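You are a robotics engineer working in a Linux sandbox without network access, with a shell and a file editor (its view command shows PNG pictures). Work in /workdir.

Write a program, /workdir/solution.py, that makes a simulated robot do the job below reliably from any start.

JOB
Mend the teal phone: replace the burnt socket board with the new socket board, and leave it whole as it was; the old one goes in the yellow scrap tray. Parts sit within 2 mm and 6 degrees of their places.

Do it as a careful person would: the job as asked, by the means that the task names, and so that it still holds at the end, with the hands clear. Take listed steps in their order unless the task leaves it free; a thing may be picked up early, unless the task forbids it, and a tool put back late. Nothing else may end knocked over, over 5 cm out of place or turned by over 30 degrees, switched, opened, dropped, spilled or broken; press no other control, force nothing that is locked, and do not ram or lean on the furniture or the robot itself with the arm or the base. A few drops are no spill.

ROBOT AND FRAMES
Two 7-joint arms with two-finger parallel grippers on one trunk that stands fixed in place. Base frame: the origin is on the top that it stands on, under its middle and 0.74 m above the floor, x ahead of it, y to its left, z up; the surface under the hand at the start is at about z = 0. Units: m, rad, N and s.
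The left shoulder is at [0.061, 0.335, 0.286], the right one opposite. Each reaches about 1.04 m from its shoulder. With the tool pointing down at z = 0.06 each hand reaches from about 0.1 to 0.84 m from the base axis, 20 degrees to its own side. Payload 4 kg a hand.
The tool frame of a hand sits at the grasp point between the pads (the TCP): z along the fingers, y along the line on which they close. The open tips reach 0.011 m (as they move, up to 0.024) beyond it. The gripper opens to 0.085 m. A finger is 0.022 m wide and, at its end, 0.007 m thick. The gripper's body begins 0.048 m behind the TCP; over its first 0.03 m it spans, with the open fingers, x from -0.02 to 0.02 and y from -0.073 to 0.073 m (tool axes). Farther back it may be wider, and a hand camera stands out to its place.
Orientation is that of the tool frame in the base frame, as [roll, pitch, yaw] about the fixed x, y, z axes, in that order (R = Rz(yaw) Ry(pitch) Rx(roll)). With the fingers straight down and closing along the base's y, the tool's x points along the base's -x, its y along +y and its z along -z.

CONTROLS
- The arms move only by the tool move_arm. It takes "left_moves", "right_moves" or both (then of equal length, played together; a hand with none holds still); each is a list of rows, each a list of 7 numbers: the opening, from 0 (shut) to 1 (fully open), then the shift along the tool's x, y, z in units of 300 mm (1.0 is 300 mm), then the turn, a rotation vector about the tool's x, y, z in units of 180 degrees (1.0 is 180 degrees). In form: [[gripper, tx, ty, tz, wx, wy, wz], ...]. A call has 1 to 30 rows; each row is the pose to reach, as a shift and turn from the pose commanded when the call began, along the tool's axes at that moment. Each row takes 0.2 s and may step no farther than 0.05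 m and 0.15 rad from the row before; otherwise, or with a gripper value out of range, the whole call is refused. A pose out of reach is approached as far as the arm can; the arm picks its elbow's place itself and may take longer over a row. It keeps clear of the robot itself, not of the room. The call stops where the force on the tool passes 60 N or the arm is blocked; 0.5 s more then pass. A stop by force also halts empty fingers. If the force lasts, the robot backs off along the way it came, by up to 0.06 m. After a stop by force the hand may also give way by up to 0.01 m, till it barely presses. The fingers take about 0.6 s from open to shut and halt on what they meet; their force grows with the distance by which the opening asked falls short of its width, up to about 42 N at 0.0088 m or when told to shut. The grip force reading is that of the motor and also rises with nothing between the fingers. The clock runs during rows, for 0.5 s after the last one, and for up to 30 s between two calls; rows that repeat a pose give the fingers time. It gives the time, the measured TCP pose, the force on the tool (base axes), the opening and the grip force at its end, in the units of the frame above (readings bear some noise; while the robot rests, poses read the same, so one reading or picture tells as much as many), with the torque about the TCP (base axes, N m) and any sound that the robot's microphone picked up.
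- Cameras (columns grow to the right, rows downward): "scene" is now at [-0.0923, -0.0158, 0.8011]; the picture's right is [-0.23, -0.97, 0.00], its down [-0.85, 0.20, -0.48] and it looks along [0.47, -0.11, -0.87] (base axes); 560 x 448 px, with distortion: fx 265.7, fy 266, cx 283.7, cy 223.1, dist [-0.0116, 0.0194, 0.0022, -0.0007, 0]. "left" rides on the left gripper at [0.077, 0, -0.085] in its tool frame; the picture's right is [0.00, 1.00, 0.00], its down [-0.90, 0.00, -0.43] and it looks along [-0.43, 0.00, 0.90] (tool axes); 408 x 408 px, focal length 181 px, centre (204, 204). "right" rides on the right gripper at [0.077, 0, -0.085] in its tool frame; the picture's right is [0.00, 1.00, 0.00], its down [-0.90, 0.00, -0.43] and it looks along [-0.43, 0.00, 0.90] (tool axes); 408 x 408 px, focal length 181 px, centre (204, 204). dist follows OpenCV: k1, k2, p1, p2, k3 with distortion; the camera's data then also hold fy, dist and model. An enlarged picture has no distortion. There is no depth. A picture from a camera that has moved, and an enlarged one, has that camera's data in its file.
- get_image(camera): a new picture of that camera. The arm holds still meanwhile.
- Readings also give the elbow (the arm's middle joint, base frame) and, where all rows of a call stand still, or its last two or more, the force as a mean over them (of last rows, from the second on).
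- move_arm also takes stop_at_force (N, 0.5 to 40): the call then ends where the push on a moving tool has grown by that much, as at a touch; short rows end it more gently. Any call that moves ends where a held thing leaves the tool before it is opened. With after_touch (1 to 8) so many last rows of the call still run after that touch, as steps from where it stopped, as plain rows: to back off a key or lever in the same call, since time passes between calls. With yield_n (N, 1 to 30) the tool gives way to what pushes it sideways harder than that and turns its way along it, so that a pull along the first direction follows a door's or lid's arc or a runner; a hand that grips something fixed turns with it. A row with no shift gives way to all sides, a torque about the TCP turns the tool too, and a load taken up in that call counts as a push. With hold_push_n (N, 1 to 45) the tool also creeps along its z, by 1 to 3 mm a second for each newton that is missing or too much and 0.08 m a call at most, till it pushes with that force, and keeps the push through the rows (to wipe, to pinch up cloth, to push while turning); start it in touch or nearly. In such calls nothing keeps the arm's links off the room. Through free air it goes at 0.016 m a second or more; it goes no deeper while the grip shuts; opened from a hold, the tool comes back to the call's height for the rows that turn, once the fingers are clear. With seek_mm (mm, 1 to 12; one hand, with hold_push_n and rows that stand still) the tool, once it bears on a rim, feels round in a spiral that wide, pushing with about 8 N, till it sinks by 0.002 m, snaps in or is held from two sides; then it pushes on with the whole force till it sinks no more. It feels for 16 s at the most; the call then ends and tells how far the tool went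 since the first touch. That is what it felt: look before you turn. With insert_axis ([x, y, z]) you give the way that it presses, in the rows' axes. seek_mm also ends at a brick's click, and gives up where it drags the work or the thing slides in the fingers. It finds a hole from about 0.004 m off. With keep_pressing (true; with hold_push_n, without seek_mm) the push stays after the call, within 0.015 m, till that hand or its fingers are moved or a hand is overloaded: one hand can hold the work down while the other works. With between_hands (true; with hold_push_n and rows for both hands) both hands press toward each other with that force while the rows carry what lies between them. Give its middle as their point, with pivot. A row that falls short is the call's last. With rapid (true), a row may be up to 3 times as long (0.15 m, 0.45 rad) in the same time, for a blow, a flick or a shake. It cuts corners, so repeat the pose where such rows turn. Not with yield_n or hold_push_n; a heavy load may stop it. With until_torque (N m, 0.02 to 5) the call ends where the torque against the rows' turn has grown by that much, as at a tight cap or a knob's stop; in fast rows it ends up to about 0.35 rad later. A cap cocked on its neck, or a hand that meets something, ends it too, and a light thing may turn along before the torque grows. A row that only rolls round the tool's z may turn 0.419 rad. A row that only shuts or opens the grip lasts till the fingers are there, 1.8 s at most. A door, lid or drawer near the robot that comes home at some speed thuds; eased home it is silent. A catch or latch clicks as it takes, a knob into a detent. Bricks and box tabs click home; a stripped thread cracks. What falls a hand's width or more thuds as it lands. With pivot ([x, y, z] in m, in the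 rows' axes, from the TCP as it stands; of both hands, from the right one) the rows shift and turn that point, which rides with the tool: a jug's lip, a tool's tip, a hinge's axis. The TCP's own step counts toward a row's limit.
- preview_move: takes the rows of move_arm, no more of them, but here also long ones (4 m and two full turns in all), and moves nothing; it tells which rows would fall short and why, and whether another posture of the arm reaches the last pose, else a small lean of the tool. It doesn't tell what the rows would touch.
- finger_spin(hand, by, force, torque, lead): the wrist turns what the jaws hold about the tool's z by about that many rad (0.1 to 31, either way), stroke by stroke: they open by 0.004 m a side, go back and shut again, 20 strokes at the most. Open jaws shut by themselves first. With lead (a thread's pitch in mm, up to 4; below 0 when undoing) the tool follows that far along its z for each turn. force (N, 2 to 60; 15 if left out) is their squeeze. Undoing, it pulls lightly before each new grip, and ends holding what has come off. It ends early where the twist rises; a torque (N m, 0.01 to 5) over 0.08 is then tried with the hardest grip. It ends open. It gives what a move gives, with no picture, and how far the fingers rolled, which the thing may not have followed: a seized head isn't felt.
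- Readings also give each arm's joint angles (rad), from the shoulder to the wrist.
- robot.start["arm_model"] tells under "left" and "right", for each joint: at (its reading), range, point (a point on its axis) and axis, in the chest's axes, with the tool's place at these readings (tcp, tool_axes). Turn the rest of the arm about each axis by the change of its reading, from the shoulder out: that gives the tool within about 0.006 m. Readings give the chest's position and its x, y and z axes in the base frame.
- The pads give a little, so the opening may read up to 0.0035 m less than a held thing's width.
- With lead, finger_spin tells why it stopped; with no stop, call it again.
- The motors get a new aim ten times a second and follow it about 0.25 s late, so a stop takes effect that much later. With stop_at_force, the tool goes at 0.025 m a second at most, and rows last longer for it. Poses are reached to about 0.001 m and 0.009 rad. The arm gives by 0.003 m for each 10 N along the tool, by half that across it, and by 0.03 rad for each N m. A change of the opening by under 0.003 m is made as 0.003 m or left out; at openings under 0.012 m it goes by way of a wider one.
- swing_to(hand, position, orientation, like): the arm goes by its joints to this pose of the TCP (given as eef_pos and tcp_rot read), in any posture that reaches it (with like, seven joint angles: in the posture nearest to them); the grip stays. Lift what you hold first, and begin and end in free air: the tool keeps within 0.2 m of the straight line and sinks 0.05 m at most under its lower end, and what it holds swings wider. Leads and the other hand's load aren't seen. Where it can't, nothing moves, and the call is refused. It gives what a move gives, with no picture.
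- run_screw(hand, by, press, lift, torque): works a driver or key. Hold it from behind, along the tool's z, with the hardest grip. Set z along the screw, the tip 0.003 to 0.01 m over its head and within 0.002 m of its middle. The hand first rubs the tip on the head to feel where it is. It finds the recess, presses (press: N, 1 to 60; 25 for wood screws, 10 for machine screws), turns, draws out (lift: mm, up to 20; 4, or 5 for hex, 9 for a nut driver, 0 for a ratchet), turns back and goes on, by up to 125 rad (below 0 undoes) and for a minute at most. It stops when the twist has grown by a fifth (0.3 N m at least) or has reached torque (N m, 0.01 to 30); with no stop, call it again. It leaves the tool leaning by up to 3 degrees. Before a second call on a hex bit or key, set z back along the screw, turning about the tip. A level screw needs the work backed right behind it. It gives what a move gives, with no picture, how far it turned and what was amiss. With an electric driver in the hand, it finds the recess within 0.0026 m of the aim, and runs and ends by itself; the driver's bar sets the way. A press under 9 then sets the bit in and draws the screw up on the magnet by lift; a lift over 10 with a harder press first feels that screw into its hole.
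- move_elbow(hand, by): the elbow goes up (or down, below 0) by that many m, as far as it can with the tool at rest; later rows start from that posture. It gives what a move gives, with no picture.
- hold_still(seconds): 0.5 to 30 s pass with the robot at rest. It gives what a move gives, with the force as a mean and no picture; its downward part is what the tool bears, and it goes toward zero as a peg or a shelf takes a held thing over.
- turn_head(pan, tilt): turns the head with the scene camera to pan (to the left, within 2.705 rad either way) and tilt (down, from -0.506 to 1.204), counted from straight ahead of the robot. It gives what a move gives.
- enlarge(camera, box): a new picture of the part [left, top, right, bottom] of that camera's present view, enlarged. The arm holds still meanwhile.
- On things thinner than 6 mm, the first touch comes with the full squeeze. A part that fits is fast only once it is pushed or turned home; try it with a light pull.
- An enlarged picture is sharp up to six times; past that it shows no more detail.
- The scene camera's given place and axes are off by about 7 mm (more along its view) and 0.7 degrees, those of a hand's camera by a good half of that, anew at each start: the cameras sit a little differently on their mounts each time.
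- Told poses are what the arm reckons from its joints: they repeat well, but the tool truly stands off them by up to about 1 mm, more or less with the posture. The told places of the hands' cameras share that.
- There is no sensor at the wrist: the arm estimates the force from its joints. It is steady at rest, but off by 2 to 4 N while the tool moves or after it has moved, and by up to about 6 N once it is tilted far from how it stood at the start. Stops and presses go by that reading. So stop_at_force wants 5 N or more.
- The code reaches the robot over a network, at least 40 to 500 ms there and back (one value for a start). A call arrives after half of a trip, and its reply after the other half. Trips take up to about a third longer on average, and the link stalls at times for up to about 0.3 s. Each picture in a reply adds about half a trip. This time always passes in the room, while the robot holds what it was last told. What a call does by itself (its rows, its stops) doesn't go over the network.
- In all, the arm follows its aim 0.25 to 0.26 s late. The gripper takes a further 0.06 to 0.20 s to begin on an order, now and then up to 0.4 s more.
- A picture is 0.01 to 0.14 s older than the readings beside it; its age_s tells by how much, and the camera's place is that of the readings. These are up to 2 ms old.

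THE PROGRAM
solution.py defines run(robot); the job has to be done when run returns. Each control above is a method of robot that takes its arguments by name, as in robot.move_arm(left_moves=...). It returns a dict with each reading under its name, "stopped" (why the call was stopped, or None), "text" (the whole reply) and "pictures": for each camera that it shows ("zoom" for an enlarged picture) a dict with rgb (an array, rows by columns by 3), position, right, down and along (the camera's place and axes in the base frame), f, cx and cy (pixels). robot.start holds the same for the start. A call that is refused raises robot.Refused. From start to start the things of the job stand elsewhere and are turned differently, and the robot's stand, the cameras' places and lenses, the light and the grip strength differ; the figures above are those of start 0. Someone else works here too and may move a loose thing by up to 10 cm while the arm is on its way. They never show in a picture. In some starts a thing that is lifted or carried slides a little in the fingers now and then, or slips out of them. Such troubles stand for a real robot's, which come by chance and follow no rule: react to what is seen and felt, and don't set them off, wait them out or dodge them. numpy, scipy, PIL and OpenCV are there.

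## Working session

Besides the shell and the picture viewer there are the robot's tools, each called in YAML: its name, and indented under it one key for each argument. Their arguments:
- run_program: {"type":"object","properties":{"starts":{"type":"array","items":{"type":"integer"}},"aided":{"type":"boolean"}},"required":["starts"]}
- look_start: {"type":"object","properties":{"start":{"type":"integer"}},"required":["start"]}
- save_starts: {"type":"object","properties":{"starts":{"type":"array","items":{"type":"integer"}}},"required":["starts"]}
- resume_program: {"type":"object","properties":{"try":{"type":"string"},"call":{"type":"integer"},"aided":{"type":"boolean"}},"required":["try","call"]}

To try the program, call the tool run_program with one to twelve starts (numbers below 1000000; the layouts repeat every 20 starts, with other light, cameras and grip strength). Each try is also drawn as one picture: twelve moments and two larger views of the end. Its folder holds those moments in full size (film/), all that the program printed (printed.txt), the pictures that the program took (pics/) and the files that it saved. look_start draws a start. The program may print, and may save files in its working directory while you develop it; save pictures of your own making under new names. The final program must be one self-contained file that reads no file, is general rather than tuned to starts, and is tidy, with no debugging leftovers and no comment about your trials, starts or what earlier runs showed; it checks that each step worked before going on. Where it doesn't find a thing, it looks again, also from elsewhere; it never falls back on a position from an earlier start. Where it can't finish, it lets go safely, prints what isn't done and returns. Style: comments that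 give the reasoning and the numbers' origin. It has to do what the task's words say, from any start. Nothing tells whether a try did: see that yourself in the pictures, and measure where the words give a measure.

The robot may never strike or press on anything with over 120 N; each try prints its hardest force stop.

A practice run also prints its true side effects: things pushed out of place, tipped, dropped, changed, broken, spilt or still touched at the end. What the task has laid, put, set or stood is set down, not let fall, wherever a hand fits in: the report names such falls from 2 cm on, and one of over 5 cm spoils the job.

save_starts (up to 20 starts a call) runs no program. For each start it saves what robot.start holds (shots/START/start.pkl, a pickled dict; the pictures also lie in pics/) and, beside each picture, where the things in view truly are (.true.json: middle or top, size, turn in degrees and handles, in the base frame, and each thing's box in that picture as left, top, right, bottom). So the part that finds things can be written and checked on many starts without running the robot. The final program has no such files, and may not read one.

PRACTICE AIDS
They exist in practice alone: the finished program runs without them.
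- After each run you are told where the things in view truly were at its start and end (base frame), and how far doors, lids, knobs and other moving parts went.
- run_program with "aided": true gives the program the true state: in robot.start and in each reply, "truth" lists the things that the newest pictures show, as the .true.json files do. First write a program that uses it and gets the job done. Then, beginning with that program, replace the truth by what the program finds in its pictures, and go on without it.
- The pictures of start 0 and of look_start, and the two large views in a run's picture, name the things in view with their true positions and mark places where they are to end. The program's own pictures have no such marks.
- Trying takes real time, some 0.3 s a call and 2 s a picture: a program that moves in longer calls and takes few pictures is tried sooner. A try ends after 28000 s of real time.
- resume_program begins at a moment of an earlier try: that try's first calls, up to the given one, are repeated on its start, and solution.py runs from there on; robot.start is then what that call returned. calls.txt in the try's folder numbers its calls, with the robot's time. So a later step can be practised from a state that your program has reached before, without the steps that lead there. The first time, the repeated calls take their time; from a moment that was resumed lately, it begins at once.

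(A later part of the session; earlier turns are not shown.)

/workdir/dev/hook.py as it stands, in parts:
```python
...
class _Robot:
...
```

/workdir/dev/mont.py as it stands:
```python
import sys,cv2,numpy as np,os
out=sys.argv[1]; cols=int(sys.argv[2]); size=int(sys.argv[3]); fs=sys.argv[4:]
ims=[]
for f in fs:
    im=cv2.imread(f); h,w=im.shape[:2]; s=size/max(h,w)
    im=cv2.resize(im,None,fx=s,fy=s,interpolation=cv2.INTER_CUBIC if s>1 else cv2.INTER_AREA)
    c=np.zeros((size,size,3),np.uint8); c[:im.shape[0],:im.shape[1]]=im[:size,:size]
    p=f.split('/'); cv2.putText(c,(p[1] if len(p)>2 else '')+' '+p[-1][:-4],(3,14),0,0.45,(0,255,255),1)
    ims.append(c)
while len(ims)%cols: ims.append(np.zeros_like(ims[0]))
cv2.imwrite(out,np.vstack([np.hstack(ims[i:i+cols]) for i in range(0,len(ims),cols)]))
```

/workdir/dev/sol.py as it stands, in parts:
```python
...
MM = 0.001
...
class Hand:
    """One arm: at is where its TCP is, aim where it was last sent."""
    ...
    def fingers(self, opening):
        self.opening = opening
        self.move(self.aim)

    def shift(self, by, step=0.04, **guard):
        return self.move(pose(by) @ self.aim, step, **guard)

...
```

```bash
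cd /workdir; cut -c1-190 runs/015_start1/log.txt | sed 's/  */ /g' | head -330
```

```text
1 t1 get_ready<run<run [ 368.8 -275.3 363.9] [-0. 0. -0.1] F [ 0. -0.2 -0.2] w85.3 g0
2 t2 get_ready<run<run [ 338.5 -275.2 350.2] [-0.1 -0.2 -0.1] F [-0.1 0.8 1.3] w85.3 g0
3 t7 get_ready<run<run [ 338.8 -275.3 350.2] [-0. -0.1 -0.1] F [-0.3 0.9 1.2] w85.3 g0
4 t14 swing<get_ready<run [ 329.8 -150. 349.7] [-0.1 0. -0. ] F [0.4 0.1 0.1] w85.3 g0
5 t16 travel<get_ready<run [289.7 -59.9 269.9] [-0.3 0. -0.1] F [ 0.9 -0.3 0.9] w85.3 g0
6 PIC get_ready<run<run None
7 t18 travel<calibrate<run [ 256.5 -162.6 74.6] [-0.1 0.1 -0. ] F [-0.3 0.6 -1.7] w58.4 g0
8 t20 lower<calibrate<run [ 256.6 -161.9 50.5] [-0.2 0. -0. ] F [-0.6 0.8 1.3] w58.0 g0
9 t20 fingers<calibrate<run [ 256.6 -162. 50.4] [-0.1 0. -0. ] F [-0.5 0.9 1.2] w58.0 g0
10 PIC calibrate<run<run [119, 173, 289, 343]
11 t22 fingers<calibrate<run [ 256.6 -162. 50.4] [-0.1 0. -0. ] F [-0.6 0.9 1.2] w40.0 g0
12 PIC calibrate<run<run [134, 188, 274, 328]
13 t23 fingers<calibrate<run [ 256.6 -161.9 50.4] [-0.1 0. -0. ] F [-0.5 0.8 1.2] w24.0 g0
14 PIC calibrate<run<run [148, 202, 260, 314]
 fit calibrate<run<run q0.99 [-0.07 1.43 -2.56 -0.68 0.1 -0.06] d [-0.07 1.43 -2.56 -0.68 0.1 -0.06]
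15 t24 travel<survey<find_phone [ 257.1 -161.7 75.2] [-0.1 -0.1 0. ] F [-1. 1.9 0.1] w24.0 g0
16 t26 travel<survey<find_phone [289.4 -60.4 270.2] [-0. -0.2 0. ] F [0.8 0.5 0.8] w85.3 g0
17 PIC survey<find_phone<run None
 search scan<survey<find_phone 0.79 [271.2 -39.32 35. 0. 0. 0. ]
 fit scan<survey<find_phone q0.85 [271.07 -39.71 39.73 0.02 0.18 0.22] d [-0.13 -0.39 4.73 0.02 0.18 0.22]
18 t29 travel<view_of<find [270.3 -39.5 82.2] [-0. 0.1 0.3] F [1.2 0.2 0.7] w72.4 g0
19 PIC view_of<find<find_phone [96, 119, 312, 335]
 search spot<find<find_phone 0.59 [267.27 -40.71 39.73 0. 0. 0.22]
 fit spot<find<find_phone q0.87 [273.58 -40.04 34.85 -0.12 0.68 0.09] d [ 2.52 -0.34 -4.88 -0.13 0.51 -0.12]
20 t30 travel<view_of<find [274.3 -40. 78.1] [ 0.2 -0.1 0.4] F [0.3 1. 1.6] w72.4 g0
21 PIC view_of<find<pick [96, 116, 312, 332]
 search spot<find<pick 0.84 [273.28 -40.34 34.85 0. 0. 0.09]
 fit spot<find<pick q0.92 [274.18 -40.04 34.67 -0.28 1.08 0.1 ] d [ 0.61 -0. -0.17 -0.16 0.4 0.01]
22 t32 pick<bring<run [274.2 -40.2 54.7] [0.1 0. 0.3] F [-0.2 1.1 1.4] w72.4 g0
23 t33 lower<pick<bring [273.8 -39.9 48.4] [0.2 0. 0.4] F [-1. 2.4 0.8] w72.4 g0
24 t34 fingers<pick<bring [273.8 -40.1 48.6] [ 0.1 -0. -0.2] F [-1.1 1.7 1.7] w58.0 g42
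25 t36 pick<bring<run [274.1 -40. 59.9] [ 0.2 -0. -0.1] F [-1.3 0.4 -0.8] w58.0 g42 heard: pop
26 t37 travel<park<bring [273.8 -40.2 66.4] [ 0.1 -0.1 -0.1] F [-1.2 0.2 -0.7] w58.0 g42
27 t39 travel<park<bring [ 301.1 -190.7 65.8] [-0.1 0. -0.1] F [-0.1 1.2 0.2] w58.0 g42
28 t41 lower<set_down<park [ 301.4 -189.5 28. ] [-0.2 0. -0.1] F [0.6 1.2 0.2] w58.0 g41
29 t43 lower<set_down<park [ 301.9 -190. 21.8] [-0.2 0. -0.1] F [-0.2 1. 0.1] w58.0 g42
30 t44 fingers<let_go<park [ 301.9 -190.1 21.9] [-0.2 0. -0.1] F [-0.2 0.7 0.3] w72.1 g0
31 t46 travel<view_of<find [ 301.9 -189.5 75.1] [-0.2 0. -0.1] F [ 0.6 1.3 -0.4] w72.1 g0
32 t47 travel<view_of<find [232.1 -39.6 80.8] [-0.4 -0.1 -0.2] F [0.7 2.3 0.1] w54.0 g0
33 PIC view_of<find<pick [149, 167, 259, 277]
 search spot<find<pick 0.97 [231.98 -39.71 32.85 0. 0. 0.09]
 fit spot<find<pick q1.00 [231.61 -39.96 32.75 -0.03 0.05 0.02] d [ 0.03 0.15 -0.1 -0.03 0.05 -0.07]
 fit check_phone<pick<bring q0.96 [273.77 -39.9 34.44 -0. 0. 0.09] d [ 0.19 0.14 -0.42 -0. 0. -0.01]
34 t49 pick<bring<run [232.7 -40.1 57.7] [-0.2 0. -0.1] F [0.3 1.6 0.2] w54.0 g0
35 t50 settle<pick<bring [233.6 -39.6 58.8] [ 0.3 -0. -0.1] F [0.5 1.2 0. ] w54.0 g0
36 t50 settle<pick<bring [232.5 -40.3 57.9] [-0.2 -0. 0.4] F [0.9 0.5 0. ] w54.0 g0
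37 t51 settle<pick<bring [233.4 -40.6 58.7] [ 0.2 -0. -0.1] F [0.6 0.1 0.1] w54.0 g0
38 t53 lower<pick<bring [233.2 -40.3 50.4] [ 0.2 -0. -0.1] F [-0.5 0.8 0.6] w54.0 g0
39 t54 fingers<pick<bring [233.2 -40.3 50.8] [ 0.2 -0. -0.1] F [-0.5 0.3 1.6] w46.0 g42 heard: pop
40 t56 pick<bring<run [233.3 -39.2 62.6] [ 0.3 -0. -0.1] F [ 0.9 1. -1.1] w46.0 g42
41 t57 travel<park<bring [233.6 -40.1 66.6] [ 0.3 -0. -0.1] F [ 1. 1.4 -0.7] w46.0 g42
42 t59 travel<park<bring [311.1 77.5 65.3] [ 0.1 0.1 -0.1] F [-0.6 0.6 0.3] w46.0 g42
43 t61 lower<set_down<park [311.4 77.9 29. ] [ 0.2 -0. -0.1] F [-1.6 0.7 0.1] w46.0 g42
44 t62 lower<set_down<park [311.9 77.9 23.5] [ 0.2 -0. -0.1] F [-1.6 1.1 2.5] w46.0 g41
45 t63 fingers<let_go<park [311.7 77.9 22.6] [ 0.2 -0. -0.1] F [-1.3 1.4 -0.1] w54.0 g0
46 t65 travel<survey<bring [311.3 77.8 75.9] [ 0.2 -0. -0.1] F [ 0.5 1.7 -0.9] w54.0 g0
47 t67 travel<survey<bring [289.1 -59.8 269.4] [ 0.3 -0.1 -0. ] F [ 0. 2.5 -1.2] w85.3 g0
48 PIC survey<bring<run None
 search scan<survey<bring 0.86 [ 150.54 -178.38 22. 0. 0. -20. ]
 fit scan<survey<bring q0.78 [ 151.79 -174.73 27.43 0.06 0.05 -19.81] d [-0.08 3.85 5.43 0.05 0.06 0.19]
49 t70 travel<view_of<find [222.2 -40.7 81. ] [ 0. 0.1 -0.1] F [-0.4 1.9 -0.5] w48.0 g0
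50 PIC view_of<find<pick [158, 175, 252, 269]
 search spot<find<pick 0.99 [223.17 -40.28 31.44 0. 0. 0.09]
 fit spot<find<pick q1.00 [222.56 -40.15 32.2 0.03 0.06 0.17] d [-0.2 -0.17 0.76 0.03 0.06 0.08]
 fit check_phone<pick<bring q0.98 [273.76 -40.08 34.42 0. 0. 0.08] d [-0.01 -0.18 -0.02 0. 0. -0. ]
51 t72 pick<bring<run [222.4 -40.7 59.2] [0. 0.1 0. ] F [-0.2 1.3 0.3] w48.0 g0
52 t73 settle<pick<bring [222.5 -39.4 59.2] [-0. 0.1 0.5] F [0.4 0.9 0.1] w48.0 g0
53 t74 settle<pick<bring [222.2 -40.5 58. ] [ 0. -0.4 -0.1] F [0. 1.7 0. ] w48.0 g0
54 t74 settle<pick<bring [222.9 -40.2 59.6] [-0. 0.1 0.2] F [-0.6 1. -0.1] w48.0 g0
55 t76 lower<pick<bring [222.7 -39.6 51.8] [0.1 0.1 0.4] F [-0.2 0.8 0.5] w48.0 g0
56 t77 fingers<pick<bring [222.7 -39.6 52. ] [-0. 0.1 0.4] F [0. 0.6 1.3] w40.0 g42
57 t79 pick<bring<run [223.2 -40.1 63.6] [0.1 0.1 0.4] F [-0.8 0.7 -0.1] w40.0 g42
58 t80 travel<scrap<bring [223.2 -40.3 65.7] [0.1 0.1 0.4] F [-1.7 0.2 -0.4] w40.0 g41
59 t82 travel<scrap<bring [ 151.9 -175.1 65.3] [-7.8 13.6 60.1] F [0.9 1.4 0.3] w40.0 g42
60 PIC scrap<bring<run None
 search scan<scrap<bring 0.64 [ 152.86 -178.4 22. 0. 0. -20. ]
 fit scan<scrap<bring q1.00 [ 152.83 -178.03 22.26 -0.19 0.02 -19.94] d [-0.15 0.34 0.26 -0.19 -0.01 0.06]
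61 t85 lower<set_down<scrap [ 151.1 -174.7 32.5] [-7.7 13.8 60.1] F [0.1 1.1 1.8] w40.0 g42
62 t87 lower<set_down<scrap [ 152. -174.5 28.6] [-7.7 13.7 60.2] F [-0.3 0.9 1.8] w40.0 g41 stopped in row 5 (right hand): the force on the tool changed by as much as was asked; the com
63 t88 lower<set_down<scrap [ 152. -174.4 28.6] [-7.8 13.7 60.1] F [-0.7 0.7 1.5] w40.0 g42 stopped in row 2 (right hand): the force on the tool changed by as much as was asked; the com
64 t89 fingers<let_go<scrap [ 151.9 -174.5 28.5] [-7.8 13.7 60.1] F [-0.1 1.3 0. ] w48.4 g0
65 t91 travel<scrap<bring [ 151.9 -174.9 75.8] [-7.7 13.7 60. ] F [-1. 1.6 -2.5] w48.4 g0
66 t92 travel<scrap<bring [ 151.8 -174.7 75.6] [-7.8 13.8 60.1] F [-1.2 1.3 -2.7] w48.4 g0
67 PIC scrap<bring<run [150, 172, 256, 278]
 search spot<scrap<bring 0.97 [ 148.83 -180.2 9.5 0. 0. 60.22]
 fit spot<scrap<bring q0.94 [ 149.2 -180.01 7.74 -0.02 0.03 59.99] d [-1.02 0.14 -1.76 0. 0.04 -0.23]
68 t94 travel<survey<find [290. -59.7 270.4] [-0. -0.1 -0.3] F [-0.7 2.1 -0.9] w85.3 g0
69 PIC survey<find<pick None
70 PIC survey<find<pick [0, 0, 228, 228]
71 PIC survey<find<pick [180, 0, 408, 228]
 search scan<survey<find 0.62 [ 141. -177. 5. -0. -0. -120.]
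 search scan<survey<find 0.61 [ 143. -173. 16. -0. -0. -120.]
 search scan<survey<find 0.59 [ 147. -168. 32. -0. -0. -120.]
 search scan<survey<find 0.65 [220. 99. 5. 0. 0. -26.67]
 search scan<survey<find 0.68 [220. 94. 16. 0. 0. -26.67]
 search scan<survey<find 0.68 [220. 87. 32. 0. 0. -26.67]
 fit scan<survey<find q0.79 [219.88 93.94 15.87 -0.09 0.1 -30.43] d [-0.08 -0.11 -0.13 -0.11 0.07 -3.76]
72 t104 travel<view_of<find [219.8 93.5 74.2] [ -0.2 -0.1 -30.4] F [-1.3 1.6 -0.7] w48.4 g0
73 PIC view_of<find<pick [160, 171, 250, 261]
 search spot<find<pick 0.92 [223.08 93.64 15.87 0. 0. -30.42]
 fit spot<find<pick q0.99 [223.57 93.48 14.3 -0.07 0.14 -29.33] d [ 3.42 1.48 -1.56 0.01 0.05 1.1 ]
74 t106 pick<bring<run [223.6 93. 40.1] [ -0.2 -0.1 -29.3] F [ 1. -0.2 0. ] w48.4 g0
75 t107 settle<pick<bring [223.9 93.6 41.2] [ 0.2 0.1 -29.3] F [ 1.1 0.3 -0.8] w48.4 g0
76 t108 settle<pick<bring [223.4 93.6 41.2] [ -0.2 -0. -29.4] F [ 0.8 0.4 -0.7] w48.4 g0
77 t109 settle<pick<bring [223.2 93.5 40.1] [ -0.2 -0. -29.3] F [0.7 0.1 0.1] w48.4 g0
78 t110 lower<pick<bring [222.9 93.4 34.3] [ -0.3 0. -29.3] F [0.1 0.9 0.2] w48.4 g0
79 t112 fingers<pick<bring [223.2 93.1 34.3] [ 0.2 0.1 -29.3] F [-0.5 1.1 -0.7] w40.0 g42
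80 t114 pick<bring<run [223.1 93.6 45.9] [ 0.2 0.1 -29.3] F [-0.3 0.8 -0.4] w40.0 g41
81 t115 travel<insert<fit_in [223.4 93.3 66.3] [ 0.2 0.1 -29.4] F [0.3 1. 0.2] w40.0 g42
82 t117 travel<insert<fit_in [221.8 -40.8 65.9] [-0.3 -0.2 -0.1] F [ 1.3 0.9 -1.2] w40.0 g42
83 t118 insert<fit_in<bring [222.1 -40.2 59.1] [-0.4 -0.1 -0.2] F [-0.3 1.9 0.4] w40.0 g42
84 PIC check_grip<check_grip<insert [150, 185, 260, 295]
 search check_grip<check_grip<insert 0.78 [223.62 -40.71 39.09 0. 0. -0.23]
 fit check_grip<check_grip<insert q0.94 [222.48 -40.48 40.5 -0.76 0.27 -0.05] d [ 0.17 -0.58 1.4 -0.02 0.38 0.17]
 fit check_grip<check_grip<insert q0.92 [222.51 -40.53 40.47 -0.13 0.26 0.27] d [-1.11 0.18 1.38 -0.13 0.26 0.49]
 fit check_phone<check_grip<check_grip q0.98 [274.08 -40.02 34.41 0. 0. 0.05] d [ 0.31 0.06 -0.01 0. 0. -0.04]
 hold off nominal [ 0.35 -0.14 0.94 -0.33 0.39 0.16]
85 t119 insert<fit_in<bring [223.5 -40.2 56.1] [ 0.1 -0.2 0.3] F [0. 1.1 0.2] w40.0 g41
86 t120 settle<insert<fit_in [222.1 -39.9 54.6] [ 0.1 0.4 -0.2] F [-0.8 1.7 0.6] w40.0 g42
87 t121 settle<insert<fit_in [222.9 -39.9 55.5] [ 0.1 -0.2 -0.2] F [-0.1 1.3 0.1] w40.0 g41
88 t122 settle<insert<fit_in [222.8 -39.9 54.1] [ 0.1 -0.1 -0.2] F [-0.1 1.7 0.1] w40.0 g41
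89 t123 lower<insert<fit_in [223.4 -39.5 51.7] [ 0.1 -0.1 -0.2] F [-0.8 0.6 1. ] w40.0 g42 stopped in row 5 (right hand): the force on the tool changed by as much as was asked; the comman
90 t125 lower<insert<fit_in [223.4 -39.5 51.7] [ 0.1 -0.1 -0.2] F [-0.4 0. 1.2] w40.0 g42 stopped in row 3 (right hand): the force on the tool changed by as much as was asked; the comman
91 t126 fingers<let_go<insert [222.3 -39.5 51.7] [ 0.1 -0.1 -0.2] F [-0.2 0.3 0. ] w48.0 g0
92 t127 travel<view_of<check_seated [222.5 -39.5 74.8] [ 0.1 -0.2 -0.2] F [-0.7 1.3 0.4] w48.0 g0
93 t128 travel<view_of<check_seated [222.5 -40.5 81.1] [ 0.1 -0.2 0.3] F [0.1 2.2 0.3] w48.0 g0
94 PIC view_of<check_seated<fit_in [158, 175, 252, 269]
 fit check_phone<check_seated<fit_in q0.98 [273.63 -40.02 34.38 0. 0. 0.05] d [-0.44 0. -0.04 0. 0. 0. ]
 fit check_seated<fit_in<bring q1.00 [223.51 -40.14 30.46 0.16 0.11 -1.12] d [ 0.88 -0.08 -0.92 0.16 0.11 -1.17]
95 t129 travel<view_of<find [310.4 77.7 73.3] [-0.1 0.3 0.3] F [0.9 1.5 0.2] w54.0 g0
96 PIC view_of<find<pick [156, 163, 254, 261]
 search spot<find<pick 0.94 [310.71 78.64 5.45 0. 0. 0.02]
 fit spot<find<pick q1.00 [310.54 78.27 5.87 -0.01 0.06 -0.09] d [ 0.23 0.03 0.42 -0.01 0.06 -0.12]
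 fit check_phone<pick<bring q0.00 [273.63 -40.02 34.38 0. 0. 0.05] d [0. 0. 0. 0. 0. 0.]
97 t132 pick<bring<run [310.4 78.1 30.7] [0. 0.1 0.3] F [0.5 1.6 0.2] w54.0 g0
98 t132 settle<pick<bring [312.6 78.1 31. ] [ 0.1 0.1 -0.2] F [-0.3 1.5 -0.4] w54.0 g0
99 t133 settle<pick<bring [312.2 78. 32.2] [ 0.1 0.1 -0.2] F [ 0. 1.6 -1.2] w54.0 g0
100 t134 settle<pick<bring [311.4 79.2 30.7] [-0.5 0.1 -0.2] F [ 0.6 1.6 -0.7] w54.0 g0
101 t136 lower<pick<bring [311.6 79.1 24. ] [-0.4 0.1 -0.2] F [ 0.6 1.9 -1.2] w54.0 g0
102 t137 fingers<pick<bring [312. 80.1 28.5] [-0.4 -0.2 -0.1] F [0.5 1.1 7.5] w34.4 g1
!!!! the fingers missed the loudspeaker
103 t139 fingers<withdraw<withdraw [312.1 80. 28.7] [-0.4 0. -0.2] F [ 0.6 1.4 -1.1] w42.0 g0
104 t140 withdraw<withdraw<bring [312.4 78.9 71.2] [-0.3 -0.1 -0.2] F [ 1.1 1.5 -1.4] w42.0 g0
105 t141 travel<view_of<find [311.7 78.7 74.7] [-0.3 0. -0.2] F [ 0.5 0.9 -1.5] w42.0 g0
106 t142 travel<view_of<find [310.5 78.8 74.6] [-0.3 -0.1 -0.1] F [ 0.2 1.5 -1. ] w54.0 g0
107 PIC view_of<find<pick [155, 162, 253, 260]
 search spot<find<pick 0.94 [310.24 72.37 5.87 0. 0. -0.09]
 fit spot<find<pick q0.62 [310.68 78.1 5.66 -0.01 0.09 -0.07] d [ 0.14 -0.17 -0.21 0. 0.03 0.03]
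 fit spot<find<pick q1.00 [310.67 72.07 5.62 -0. 0.05 -0.2 ] d [ 0.43 -0.3 -0.25 -0. 0.05 -0.1 ]
 fit check_phone<pick<bring q0.00 [273.63 -40.02 34.38 0. 0. 0.05] d [0. 0. 0. 0. 0. 0.]
108 t145 pick<bring<run [310.6 71.9 30.6] [ 0. -0. -0.1] F [-0.1 1.8 -1.1] w54.0 g0
109 t146 settle<pick<bring [312.7 72.4 31.3] [ 0.1 -0.1 -0.2] F [ 0.7 1.2 -1.3] w54.0 g0
110 t146 settle<pick<bring [311.4 72.3 30.6] [ 0. -0. -0.1] F [ 0.8 1.6 -0.8] w54.0 g0
111 t147 settle<pick<bring [312.5 71.9 31.2] [ 0.1 -0. -0.2] F [ 0.1 1.3 -0.2] w54.0 g0
112 t149 lower<pick<bring [312.3 71.9 24.3] [ 0.1 -0. -0.1] F [-0.1 1.1 0. ] w54.0 g0
113 t150 fingers<pick<bring [312.3 72. 24.3] [ 0. -0. -0.1] F [0.1 1.4 0.1] w46.0 g42
114 t152 pick<bring<run [313.2 72.2 36.8] [ 0.1 -0. -0.1] F [-0.5 1.2 -0.3] w46.0 g42
115 t154 travel<insert<fit_in [313. 72.6 65.4] [-0.2 0.4 -0.1] F [-0.4 1.2 0.2] w46.0 g42
116 t156 travel<insert<fit_in [232.6 -41.1 65.8] [-0. -0. 0.4] F [-0.9 0.8 0. ] w46.0 g41
117 t156 insert<fit_in<bring [232.6 -40.1 59.1] [-0. 0.1 0.4] F [-0.3 0.9 1. ] w46.0 g42
118 PIC check_grip<check_grip<insert [139, 174, 269, 304]
 search check_grip<check_grip<insert 0.99 [231.53 -40.16 40.43 0. 0. 0.33]
 fit check_grip<check_grip<insert q1.00 [231.55 -40.2 40.89 -0.06 0.58 0.39] d [ 0.61 -0.14 0.47 -0. 0.42 0.06]
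 fit check_grip<check_grip<insert q1.00 [231.56 -40.2 40.88 -0.03 0.57 0.4 ] d [ 0.03 -0.04 0.46 -0.03 0.57 0.07]
 fit check_phone<check_grip<check_grip q0.95 [274.08 -40.04 34.79 -0. 0. 0.06] d [ 0.45 -0.02 0.41 -0. 0. 0.01]
 hold off nominal [ 0.49 -0.08 0.26 -0.03 0.47 0.01]
119 t158 insert<fit_in<bring [232.9 -40.3 56.6] [-0.1 0.1 -0.1] F [-0.9 1.5 1.4] w46.0 g42
120 t158 settle<insert<fit_in [232.7 -40.3 55.3] [-0.1 0.1 -0.1] F [-0.6 1.4 1.5] w46.0 g41
121 t159 settle<insert<fit_in [232.9 -39.2 56.6] [ 0. 0.1 -0.1] F [0. 0.9 0.9] w46.0 g41
122 t160 settle<insert<fit_in [233.7 -40.2 56.5] [-0.1 -0.4 0.4] F [1.1 1. 1.1] w46.0 g42
123 t162 lower<insert<fit_in [233.3 -39.9 52.5] [-0.1 -0.4 0.4] F [0.9 0.7 0.8] w46.0 g42 stopped in row 6 (right hand): the force on the tool changed by as much as was asked; the commande
124 t163 lower<insert<fit_in [233.3 -39.8 52.6] [-0.1 -0.4 0.4] F [1.1 0.5 0.6] w46.0 g41 stopped in row 3 (right hand): the force on the tool changed by as much as was asked; the commande
125 t164 fingers<let_go<insert [233.3 -39.8 52.5] [-0.1 -0.4 0.4] F [ 1.1 0.8 -0.4] w54.0 g0
126 t165 travel<view_of<check_seated [233.5 -40.1 74.5] [ 0. -0.4 0.4] F [ 1. 1.7 -1. ] w54.0 g0
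127 t166 travel<view_of<check_seated [233.8 -40.5 81.5] [-0. 0.1 0.1] F [0.1 1.3 0.3] w54.0 g0
128 PIC view_of<check_seated<fit_in [150, 165, 260, 275]
 fit check_phone<check_seated<fit_in q0.96 [274.07 -39.9 34.41 -0. 0. 0.05] d [-0.01 0.14 -0.38 -0. 0. -0.01]
 fit check_seated<fit_in<bring q1.00 [232.27 -39.91 33.93 -0.1 0.38 0.3 ] d [ 0.2 0.03 1.52 -0.1 0.38 0.25]
129 t167 travel<press_home<fit_in [237.2 -40.3 74.5] [-0. 0.2 -0.1] F [-0.1 0.3 0.8] w54.0 g0
130 t169 fingers<press_home<fit_in [237.5 -40.1 74.6] [ 0.2 0.1 -0.1] F [0.4 0.7 1.2] w0.0 g27
131 t170 press_home<fit_in<bring [237.2 -40.2 60.1] [ 0.2 0.1 -0.1] F [ 0.3 -0.2 -0.3] w0.0 g28
132 t172 press_home<fit_in<bring [237.2 -39.9 58. ] [ 0.2 -0. -0. ] F [-0.5 -2.3 13. ] w0.0 g32
133 t173 press_home<fit_in<bring [237.1 -40. 57.9] [ 0.3 -0.1 0.1] F [-0.6 -1.9 18. ] w0.0 g32
134 t174 press_home<fit_in<bring [237. -40.2 57.1] [ 0.1 -0.1 0.1] F [-1. -4.3 23.8] w0.0 g32 heard: snap
135 t175 press_home<fit_in<bring [237.9 -40.7 66.1] [ 0.2 0.1 -0. ] F [ 0.4 0.7 -2.1] w0.0 g27
136 t176 travel<view_of<check_seated [237.3 -40.3 74.5] [ 0.2 0.1 -0.1] F [ 0.5 0.5 -2.2] w0.0 g27
137 t177 travel<view_of<check_seated [233.9 -40.6 80.8] [ 0.2 0.1 -0.1] F [-0.8 1.7 -1.1] w54.5 g0
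138 PIC view_of<check_seated<fit_in [150, 165, 260, 275]
 fit check_phone<check_seated<fit_in q0.96 [274. -39.86 34.46 0. 0. 0.08] d [-0.08 0.04 0.05 0. 0. 0.03]
 fit check_seated<fit_in<bring q1.00 [231.73 -39.98 32.95 -0.11 0.39 0.41] d [-0.27 -0.06 0.49 -0.11 0.39 0.33]
139 t179 travel<view_of<find [ 301.8 -190.8 73.4] [0.4 0.2 0. ] F [-0.5 2.2 -0.5] w72.4 g0
140 PIC view_of<find<pick [111, 119, 299, 307]
 search spot<find<pick 0.80 [ 301.98 -190.32 7.87 0. 0. 0.22]
 fit spot<find<pick q1.00 [ 302.39 -190.06 7.27 -0.14 0.76 0.15] d [ 0.1 -0.04 -0.6 -0.13 0.77 -0.08]
141 t182 pick<bring<run [ 302.7 -190.2 26.3] [ 0.2 0.2 -0.1] F [-0.1 0.4 -0.4] w72.4 g0
142 t182 settle<pick<bring [ 302.5 -190.3 26.9] [0.2 0.1 0.4] F [-0.4 1.4 -0.1] w72.4 g0
143 t183 settle<pick<bring [ 302.4 -190.2 28.1] [-0.3 0.1 -0.1] F [-0.1 1.8 -0.6] w72.4 g0
144 t184 settle<pick<bring [ 302.2 -190.2 27. ] [ 0.2 -0.4 0.4] F [-0.7 1.1 -0.1] w72.4 g0
145 t185 lower<pick<bring [ 302.3 -190.1 20.7] [ 0.2 -0.3 0.4] F [-0.3 0.6 0.7] w72.4 g0
146 t186 fingers<pick<bring [ 302.2 -190.3 21.5] [ 0. -0.4 0.4] F [-1.3 0.4 3.7] w46.4 g1
!!!! the fingers missed the phone back
147 t187 fingers<withdraw<withdraw [ 302. -190.5 20.6] [-0. -0.3 0.4] F [-1.2 1.5 0.8] w54.5 g0
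148 t189 withdraw<withdraw<bring [ 301.4 -190.4 75. ] [ 0.1 -0.4 0.4] F [-0.5 0.1 -1.5] w54.5 g0
149 t190 travel<view_of<find [ 303.1 -190.2 73.6] [ 0.1 0.1 -0.1] F [-0.7 0.2 -1.1] w72.4 g0
150 PIC view_of<find<pick [110, 118, 298, 306]
 search spot<find<pick 0.01 [ 290.19 -205.06 7.27 0. 0. -7.85]
 fit spot<find<pick q0.00 [ 302.39 -190.06 7.27 -0.14 0.76 0.15] d [ 0. 0. 0. 0. -0. -0.]
 fit spot<find<pick q0.00 [ 290.19 -205.06 7.27 0. 0. -7.85] d [ 0. -0. 0. 0. 0. 0.]
 search scan<find<pick 0.20 [ 341.48 -227.01 10. -0. -0. -148.97]
 search scan<find<pick 0.22 [ 341.48 -230.06 21. -0. -0. -161.38]
 search scan<find<pick 0.20 [ 336.92 -230.06 37. -0. -0. -173.79]
151 t193 travel<survey<find [291.1 -61.4 269.3] [ 0.1 0.1 -0.1] F [ 0. 0.2 -0.6] w85.3 g0
152 PIC survey<find<pick None
 search scan<survey<find 0.49 [ 265.11 -279.64 10. 0. 0. 2.07]
 search scan<survey<find 0.42 [ 262.07 -273.56 21. 0. 0. 2.07]
 search scan<survey<find 0.34 [ 255.99 -264.43 37. 0. 0. 2.07]
 fit scan<survey<find q0.72 [ 265.09 -285.5 0.16 0.95 0.07 1.51] d [-0.23 -5.86 -9.84 0.95 0.05 -0.56]
153 t199 travel<view_of<find [ 267.2 -285.7 74.1] [0.2 0.6 1.4] F [-0.3 0.8 0.1] w72.4 g0
154 PIC view_of<find<pick [113, 116, 295, 298]
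 search spot<find<pick 0.55 [ 273.19 -277.4 0.16 0. 0. -0.49]
 fit spot<find<pick q0.03 [ 265.07 -284.95 0.24 0.95 0.06 2.33] d [-0.01 0.55 0.07 0. -0. 0.82]
 fit spot<find<pick q1.00 [ 267.89 -279.12 7.15 -0.01 0.72 -0.39] d [-5.29 -1.77 6.99 -0.01 0.72 0.1 ]
155 t200 travel<view_of<find [ 268. -279.4 73.2] [ 0.1 0.1 -0.4] F [ 0.6 -1.1 0.1] w72.4 g0
156 PIC view_of<find<pick [110, 118, 298, 306]
 search spot<find<pick 0.86 [ 267.59 -278.72 7.15 0. 0. -0.39]
 fit spot<find<pick q1.00 [ 267.98 -279.05 7.33 -0.06 1. -0.45] d [ 0.09 0.08 0.18 -0.06 0.28 -0.06]
157 t202 pick<bring<run [ 269.4 -278.9 64.5] [ 0.2 0.7 -0.4] F [-0.5 0.8 -0.2] w72.4 g0
158 t203 settle<pick<bring [ 270.2 -279. 60.3] [ 0.2 0.6 -0.5] F [ 0. -0.1 0.8] w72.4 g0
159 t205 lower<pick<bring [ 272.1 -278.6 47.5] [ 0.1 1.1 -0.4] F [-2.4 1.5 0.7] w72.4 g0
160 t207 lower<pick<bring [ 274.5 -278.3 30.6] [ 0.2 1.1 -0.5] F [ 0.3 0.4 -1.1] w72.4 g0
161 t209 lower<pick<bring [ 275.5 -278. 20.3] [-0.1 1.5 -0.4] F [0.2 2.3 0.2] w72.4 g0
162 t211 fingers<pick<bring [ 275.4 -278. 20.4] [-0.2 1.5 -0.4] F [0.2 2.6 0.5] w58.0 g42
163 t213 pick<bring<run [ 275.2 -278.4 32.3] [-0.2 1.5 -0.5] F [-0.2 3.1 -1.1] w58.0 g42
164 t214 travel<insert<fit_in [ 275.4 -278.2 66.6] [-0.1 1.5 -0.5] F [-1.1 0.3 -0.8] w58.0 g42
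165 t217 travel<insert<fit_in [274.6 -39.5 64. ] [-0.3 0.2 -0. ] F [ 0.4 0.7 -0.8] w58.0 g42
166 t218 insert<fit_in<bring [273.9 -39.7 54.5] [-0.2 0.2 -0. ] F [0.6 1.1 0.1] w58.0 g42
167 PIC check_grip<check_grip<insert [74, 112, 334, 372]
 search check_grip<check_grip<insert 0.71 [267.38 -39.5 41.27 0. 0. -0.04]
 fit check_grip<check_grip<insert q0.98 [266.39 -39.88 42.01 -0.18 -0.66 0.25] d [-0.38 0.92 0.74 -0.11 -0.4 0.29]
 fit check_grip<check_grip<insert q0.98 [266.4 -39.86 42.01 -0.23 -0.66 0.25] d [-0.98 -0.36 0.74 -0.23 -0.66 0.29]
 hold off nominal [-7.46 -0.14 0.66 0.03 -0.89 0.27]
!!!! the phone back has slid in the fingers
168 t219 travel<park<withdraw [274.4 -39.9 66.5] [-0.2 0.1 -0. ] F [ 0.5 1.3 -1.2] w58.0 g42
169 t222 travel<park<withdraw [360.3 152.6 62.1] [-0.3 0.2 -0. ] F [-1.4 0.7 -2.2] w58.0 g42
170 t224 lower<set_down<park [359.8 151.9 27. ] [-0.2 0.2 -0. ] F [-1.1 0.9 0.2] w58.0 g42
171 t225 lower<set_down<park [360. 152.6 21.3] [-0.2 0.6 -0. ] F [-0.2 1.1 4.8] w58.0 g41
172 t226 fingers<let_go<park [359.8 152.5 19.2] [-0.3 0.1 0. ] F [ 0. 1.1 -0.4] w72.1 g0
173 t228 withdraw<withdraw<bring [360.4 152.3 75.7] [-0.2 0.1 0. ] F [-0.3 -0.3 -1.3] w72.1 g0
174 t229 travel<view_of<find [352.8 152.6 71.6] [-0.3 0.1 0. ] F [-0.1 0.5 -0.5] w72.1 g0
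175 PIC view_of<find<pick [108, 118, 300, 310]
 search spot<find<pick 0.62 [350.01 152.82 8.87 0. 0. 0.24]
 fit spot<find<pick q1.00 [352.33 152.53 7.27 -0.1 0.8 0.26] d [-0.07 0.11 -1.59 -0.09 0.8 0.02]
176 t232 pick<bring<run [352. 152.5 24.5] [-0.4 0.2 0.5] F [-0.6 1.1 -0.2] w72.1 g0
177 t232 settle<pick<bring [353. 152.5 27.4] [ 0.2 0.1 -0. ] F [-0.3 0.2 -0.1] w72.1 g0
178 t233 settle<pick<bring [352. 152.3 27. ] [-0.3 0.1 0.5] F [-0.4 0.8 -0.1] w72.1 g0
179 t234 settle<pick<bring [351.9 152.2 28.1] [ 0.2 0.1 -0.1] F [ 0.2 1.3 -0.4] w72.1 g0
180 t236 lower<pick<bring [352.1 152.4 19.7] [0.1 0.2 0. ] F [-0.4 0.6 1. ] w72.1 g0
181 t236 fingers<pick<bring [352. 153.1 21.3] [ 0.2 -0.4 -0. ] F [-1.1 0.5 1.8] w58.0 g42
182 t239 pick<bring<run [352.2 152.9 32. ] [ 0.1 -0.4 -0. ] F [ 0.4 -0.4 -1. ] w58.0 g42
183 t240 travel<insert<fit_in [352.4 152.8 66.4] [ 0.1 -0.4 -0. ] F [ 0.6 1.1 -0.5] w58.0 g42
184 t243 travel<insert<fit_in [274.1 -40.6 64.9] [-0.4 0.2 0. ] F [ 0.5 1.6 -0.4] w58.0 g42
185 t244 insert<fit_in<bring [274.4 -40.1 54.9] [-0.5 0.2 0. ] F [ 1.1 1.5 -0.1] w58.0 g42
186 PIC check_grip<check_grip<insert [76, 118, 332, 374]
 search check_grip<check_grip<insert 0.71 [273.08 -40.24 40.88 0. 0. 0.32]
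 fit check_grip<check_grip<insert q0.99 [275.06 -40.12 40.86 -0.64 1.76 0.24] d [ 0.49 0.72 0. 0.15 0.32 -0.07]
 fit check_grip<check_grip<insert q0.88 [273.2 -40.25 41.26 0.01 1.01 0.18] d [ 0.12 -0.01 0.38 0.01 1.01 -0.15]
 hold off nominal [ 0.72 0.1 -0.86 -0.15 1.53 0.22]
187 t245 insert<fit_in<bring [272.9 -39.4 53.7] [0. 0.2 0. ] F [ 0.1 1.6 -0.8] w58.0 g42
188 t245 settle<insert<fit_in [273.6 -40.3 53.5] [0. 0.2 0. ] F [ 0.1 1.6 -0.8] w58.0 g42
189 t246 settle<insert<fit_in [273. -40.5 53.6] [-0. -0.3 -0.5] F [ 0.3 1.9 -1.1] w58.0 g42
190 t247 settle<insert<fit_in [274. -39.4 53.2] [0. 0.2 0. ] F [ 0.3 2.3 -1.1] w58.0 g42
191 t249 lower<insert<fit_in [273.6 -39.7 49.6] [0. 0.2 0. ] F [0.4 1.8 0.6] w58.0 g42 stopped in row 6 (right hand): the force on the tool changed by as much as was asked; the commanded p
192 t250 lower<insert<fit_in [273.8 -39.6 49.4] [0.1 0. 0. ] F [-0.1 0.9 4.9] w58.0 g42
193 t252 fingers<let_go<insert [273.7 -39.7 49.6] [ 0. 0.2 -0. ] F [0.9 2.3 0. ] w72.1 g0
194 t253 travel<view_of<check_seated [273.6 -39.5 72.7] [ 0. 0.1 -0. ] F [-0.1 1.1 -0.3] w72.1 g0
195 t254 travel<view_of<check_seated [274.5 -39.7 78.1] [ 0. 0.1 -0.1] F [-0.1 0.2 -0.4] w72.1 g0
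196 PIC view_of<check_seated<fit_in [97, 118, 311, 332]
 fit check_seated<fit_in<bring q0.96 [273.64 -39.58 36.1 -0.23 0.99 0.14] d [-0.36 0.29 1.64 -0.23 0.99 0.05]
197 t255 travel<press_home<fit_in [274.4 -39.5 74.3] [ 0. 0.2 -0. ] F [ 0.6 0.7 -1. ] w72.1 g0
198 t256 fingers<press_home<fit_in [274. -39.7 75.2] [ 0. -0.2 -0. ] F [ 0.6 1.4 -1.6] w0.0 g34
199 t257 press_home<fit_in<bring [273.5 -39.8 62.1] [ 0. -0.1 -0. ] F [-1. 1.4 -1. ] w0.0 g34
200 t259 press_home<fit_in<bring [274.4 -39.7 59.3] [ 0. -0.3 -0. ] F [-2.1 -1. 9.1] w0.0 g31
201 t260 press_home<fit_in<bring [274.5 -39.7 59.1] [-0.1 -0.3 -0. ] F [-2.7 -2.2 14.4] w0.0 g32
202 t261 press_home<fit_in<bring [274.5 -39.6 58.9] [-0.1 -0.3 -0. ] F [-3.3 -3.7 21.7] w0.0 g32
203 t262 press_home<fit_in<bring [274.2 -39.9 58.3] [-0.2 -0.3 -0. ] F [-4.2 -6.1 25.3] w0.0 g32 heard: snap
204 t264 press_home<fit_in<bring [273.8 -39.2 68.7] [ 0. -0.2 0. ] F [-1.3 1. -1.7] w0.0 g34
205 t264 travel<view_of<check_seated [273.7 -39.8 74.7] [ 0. -0.2 -0.1] F [-0.7 -0.3 -2.1] w0.0 g34
206 t266 travel<view_of<check_seated [273.9 -39.6 77.8] [ 0. -0.3 0. ] F [-0.8 0.2 -2.5] w72.1 g0
207 PIC view_of<check_seated<fit_in [96, 117, 312, 333]
 fit check_seated<fit_in<bring q0.91 [274.4 -39.95 34.77 0.12 1.45 0.26] d [ 0.4 -0.08 0.31 0.12 1.45 0.18]
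208 t267 run<run<<module> [272.9 -40. 180.1] [ 0.1 -0.2 0. ] F [-0.8 2. -1.2] w72.1 g0
```

```bash
cd /workdir; sed -n 94,104p runs/015_start1/calls.txt | cut -c1-200; cat > dev/r1.py <<'E'

def run(robot):
    robot=_Robot(robot)
    h=Hand(robot,'right'); h.opening=0.054
    robot.enlarge(camera='right',box=[124,150,284,310])
    h.shift((0,0,-0.0067),2*MM,stop_at_force=7)
    robot.enlarge(camera='right',box=[124,150,284,310])
    for w in (0.050,0.046,0.042,0.034):
        h.fingers(w); robot.enlarge(camera='right',box=[124,150,284,310])
E
cat dev/sol.py dev/hook.py dev/r1.py > solution.py
```

```text
94 127.7 s enlarge
95 129.2 s move_arm
96 129.3 s enlarge
97 131.7 s move_arm
98 132.5 s move_arm
99 133.3 s move_arm
100 134.1 s move_arm
101 135.5 s move_arm
102 136.7 s move_arm
103 138.6 s move_arm
104 140.2 s move_arm
```

resume_program:
  try: "015_start1"
  call: 100
  aided: true

```text
start 1: the program ran to its end; ended at 141 s after 11 calls; force stops 0; side effects: fix speaker is still touched; picture: runs/016_start1/film.png
truly, at the start (base frame, m): new socket board middle [0.223, 0.094, 0.015], turned -119.0 degrees; teal phone back middle [0.274, -0.04, 0.031], turned -90.0 degrees; yellow scrap tray top [0.153, -0.177, 0.004], turned -110.0 degrees; leaflet middle [0.488, -0.149, 0.133], turned -87.0 degrees; pencil middle [0.599, 0.236, 0.089], turned -9.0 degrees; pen middle [0.613, 0.208, 0.075], turned 49.0 degrees; pen middle [0.639, 0.204, 0.075], turned 111.0 degrees; pencil middle [0.662, 0.225, 0.089], turned 170.0 degrees; marker pen middle [0.627, 0.247, 0.072], turned 37.0 degrees; blue metal sleeve middle [0.381, 0.285, 0.043], turned -90.0 degrees; purple round cell middle [0.304, 0.241, 0.037], turned -90.0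 degrees; pot of pens middle [0.63, 0.231, 0.049], turned -70.0 degrees; purple round cell middle [0.304, 0.273, 0.037], turned -90.0 degrees; yellow scrap tray middle [0.153, -0.177, 0.011], turned -110.0 degrees; small parts board middle [0.223, 0.094, 0.007], turned -119.0 degrees; purple round cell middle [0.304, 0.305, 0.037], turned -90.0 degrees
truly, at the end (base frame, m): new socket board middle [0.223, -0.04, 0.03], turned -91.0 degrees; loudspeaker module middle [0.311, 0.079, 0.003], turned -90.0 degrees; teal phone back middle [0.302, -0.19, 0.004], turned -90.0 degrees; burnt socket board middle [0.15, -0.179, 0.006], turned -30.0 degrees; yellow scrap tray top [0.153, -0.177, 0.004], turned -110.0 degrees; small parts board middle [0.223, 0.094, 0.007], turned -119.0 degrees; orange dust cap middle [0.234, 0.22, 0.005], turned -90.0 degrees; purple round cell middle [0.304, 0.241, 0.037], turned -90.0 degrees; purple round cell middle [0.304, 0.273, 0.037], turned -90.0 degrees; blue metal sleeve middle [0.381, 0.285, 0.043], turned -90.0 degrees; purple round cell middle [0.304, 0.305, 0.037], turned -90.0 degrees; black cell holder middle [0.304, 0.305, 0.008], turned -90.0 degrees; white cell spacer middle [0.234, 0.325, 0.011], turned -90.0 degrees; purple round cell middle [0.304, 0.337, 0.037], turned -90.0 degrees; grey top cap middle [0.179, 0.325, 0.004], turned -90.0 degrees; leaflet middle [0.488, -0.149, 0.133], turned -87.0 degrees
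```

```bash
cd /workdir; grep -v -e socket -e tray runs/016_start1/log.txt | sed 's/  */ /g'; python3 dev/mont.py pics/m.png 3 500 $(ls runs/016_start1/pics/*zoom*.png | tail -6)
```

```text
1 PIC run<<module><_run_code [124, 150, 284, 310]
 truth loudspeaker module [0.31, 0.078, 0.003] -90.0 0
 truth teal phone back [0.302, -0.19, 0.004] -90.0 0
2 t136 run<<module><_run_code [311.8 79.2 24. ] [-0.4 0.1 -0.2] F [ 0.2 1.9 -0.7] w54.0 g0
3 PIC run<<module><_run_code [124, 150, 284, 310]
 truth loudspeaker module [0.31, 0.078, 0.003] -90.0 0
 truth teal phone back [0.302, -0.19, 0.004] -90.0 0
4 t137 fingers<run<<module> [311.8 79.1 24. ] [-0.4 0.1 -0.2] F [ 0.1 2. -0.7] w50.0 g0
5 PIC run<<module><_run_code [124, 150, 284, 310]
 truth loudspeaker module [0.31, 0.078, 0.003] -90.0 0
 truth teal phone back [0.302, -0.19, 0.004] -90.0 0
6 t138 fingers<run<<module> [311.8 79.1 23.9] [-0.4 0.1 -0.2] F [ 0.1 1.8 -0.6] w46.0 g0
7 PIC run<<module><_run_code [124, 150, 284, 310]
 truth loudspeaker module [0.311, 0.079, 0.003] -90.0 0
 truth teal phone back [0.302, -0.19, 0.004] -90.0 0
8 t139 fingers<run<<module> [311.5 79.3 24. ] [-0.4 0. -0.1] F [ 0.8 2.3 -0.4] w46.0 g19
9 PIC run<<module><_run_code [124, 150, 284, 310]
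 truth loudspeaker module [0.311, 0.079, 0.003] -90.0 0
 truth teal phone back [0.302, -0.19, 0.004] -90.0 0
10 t141 fingers<run<<module> [311.3 79.3 24. ] [-0.4 -0.1 -0.1] F [ 1. 1.9 -0.3] w46.0 g40
11 PIC run<<module><_run_code [124, 150, 284, 310]
 truth loudspeaker module [0.311, 0.079, 0.003] -90.0 0
 truth teal phone back [0.302, -0.19, 0.004] -90.0 0
```

View /workdir/pics/m.png

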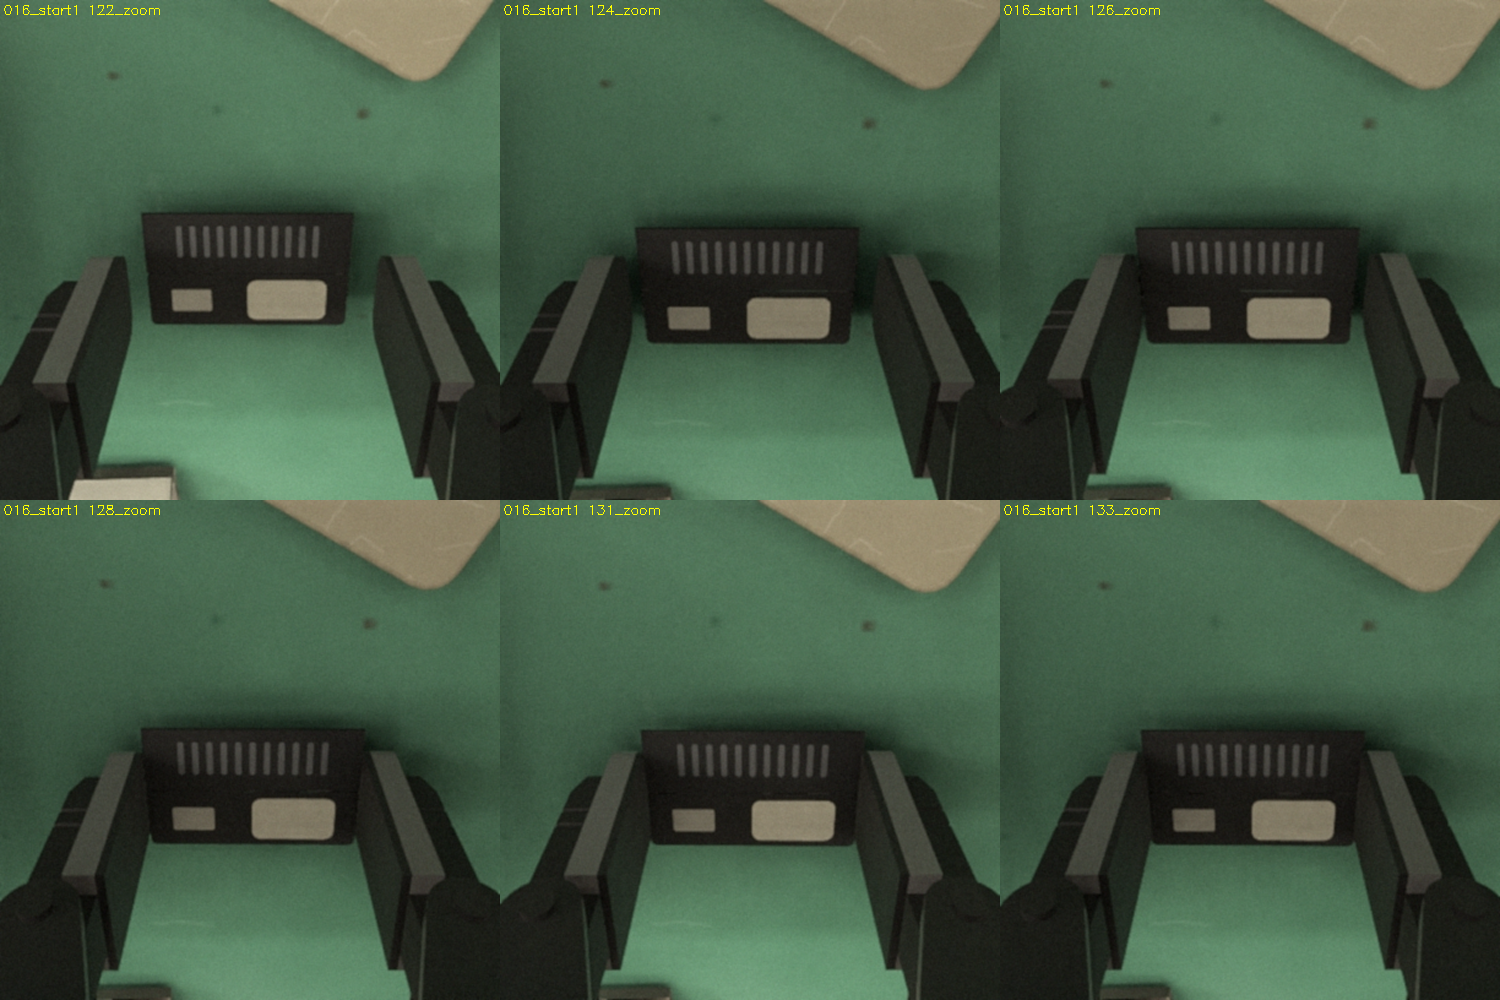

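```bash
cd /workdir; cat > dev/r1.py <<'E'

def run(robot):
    robot=_Robot(robot)
    h=Hand(robot,'right'); h.opening=0.072
    robot.get_image(camera='right')
    h.fingers(0.046); robot.get_image(camera='right')
E
cat dev/sol.py dev/hook.py dev/r1.py > solution.py
```

```text
(no output)
```

resume_program:
  try: "015_start1"
  call: 145
  aided: true

```text
start 1: the program ran to its end; ended at 187 s after 3 calls; force stops 0; side effects: none; picture: runs/017_start1/film.png
truly, at the start (base frame, m): new socket board middle [0.223, 0.094, 0.015], turned -119.0 degrees; teal phone back middle [0.274, -0.04, 0.031], turned -90.0 degrees; yellow scrap tray top [0.153, -0.177, 0.004], turned -110.0 degrees; leaflet middle [0.488, -0.149, 0.133], turned -87.0 degrees; pencil middle [0.599, 0.236, 0.089], turned -9.0 degrees; pen middle [0.613, 0.208, 0.075], turned 49.0 degrees; pen middle [0.639, 0.204, 0.075], turned 111.0 degrees; pencil middle [0.662, 0.225, 0.089], turned 170.0 degrees; marker pen middle [0.627, 0.247, 0.072], turned 37.0 degrees; blue metal sleeve middle [0.381, 0.285, 0.043], turned -90.0 degrees; purple round cell middle [0.304, 0.241, 0.037], turned -90.0 degrees; pot of pens middle [0.63, 0.231, 0.049], turned -70.0 degrees; purple round cell middle [0.304, 0.273, 0.037], turned -90.0 degrees; yellow scrap tray middle [0.153, -0.177, 0.011], turned -110.0 degrees; small parts board middle [0.223, 0.094, 0.007], turned -119.0 degrees; purple round cell middle [0.304, 0.305, 0.037], turned -90.0 degrees
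truly, at the end (base frame, m): loudspeaker module middle [0.232, -0.04, 0.03], turned -90.0 degrees; teal phone back middle [0.268, -0.279, 0.004], turned -91.0 degrees; burnt socket board middle [0.15, -0.179, 0.006], turned -30.0 degrees; yellow scrap tray top [0.153, -0.177, 0.004], turned -110.0 degrees; yellow scrap tray middle [0.153, -0.177, 0.011], turned -110.0 degrees; leaflet middle [0.488, -0.149, 0.133], turned -87.0 degrees; small parts board middle [0.223, 0.094, 0.007], turned -119.0 degrees; purple round cell middle [0.304, 0.369, 0.037], turned -90.0 degrees; purple round cell middle [0.304, 0.337, 0.037], turned -90.0 degrees; blue metal sleeve middle [0.381, 0.285, 0.043], turned -90.0 degrees; purple round cell middle [0.304, 0.305, 0.037], turned -90.0 degrees; purple round cell middle [0.304, 0.273, 0.037], turned -90.0 degrees; leaflet middle [0.548, 0.5, 0.133], turned -90.0 degrees; purple round cell middle [0.304, 0.241, 0.037], turned -90.0 degrees; black cell holder middle [0.304, 0.305, 0.008], turned -90.0 degrees; white cell spacer middle [0.234, 0.325, 0.011], turned -90.0 degrees
```

```bash
cd /workdir; d=$(ls -d runs/* | tail -1); grep -v -e socket -e tray $d/log.txt | sed 's/  */ /g'; python3 dev/mont.py pics/m.png 2 500 $(ls $d/pics/*right*.png | tail -2)
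```

```text
1 PIC run<<module><_run_code None
 truth loudspeaker module [0.232, -0.04, 0.03] -90.0 0
 truth teal phone back [0.268, -0.279, 0.004] -91.0 0
2 t187 fingers<run<<module> [ 302. -190.3 21.4] [ 0. -0.3 0.4] F [-0.5 -0.5 2.4] w46.4 g1
3 PIC run<<module><_run_code None
 truth loudspeaker module [0.232, -0.04, 0.03] -90.0 0
 truth teal phone back [0.268, -0.279, 0.004] -91.0 0
```

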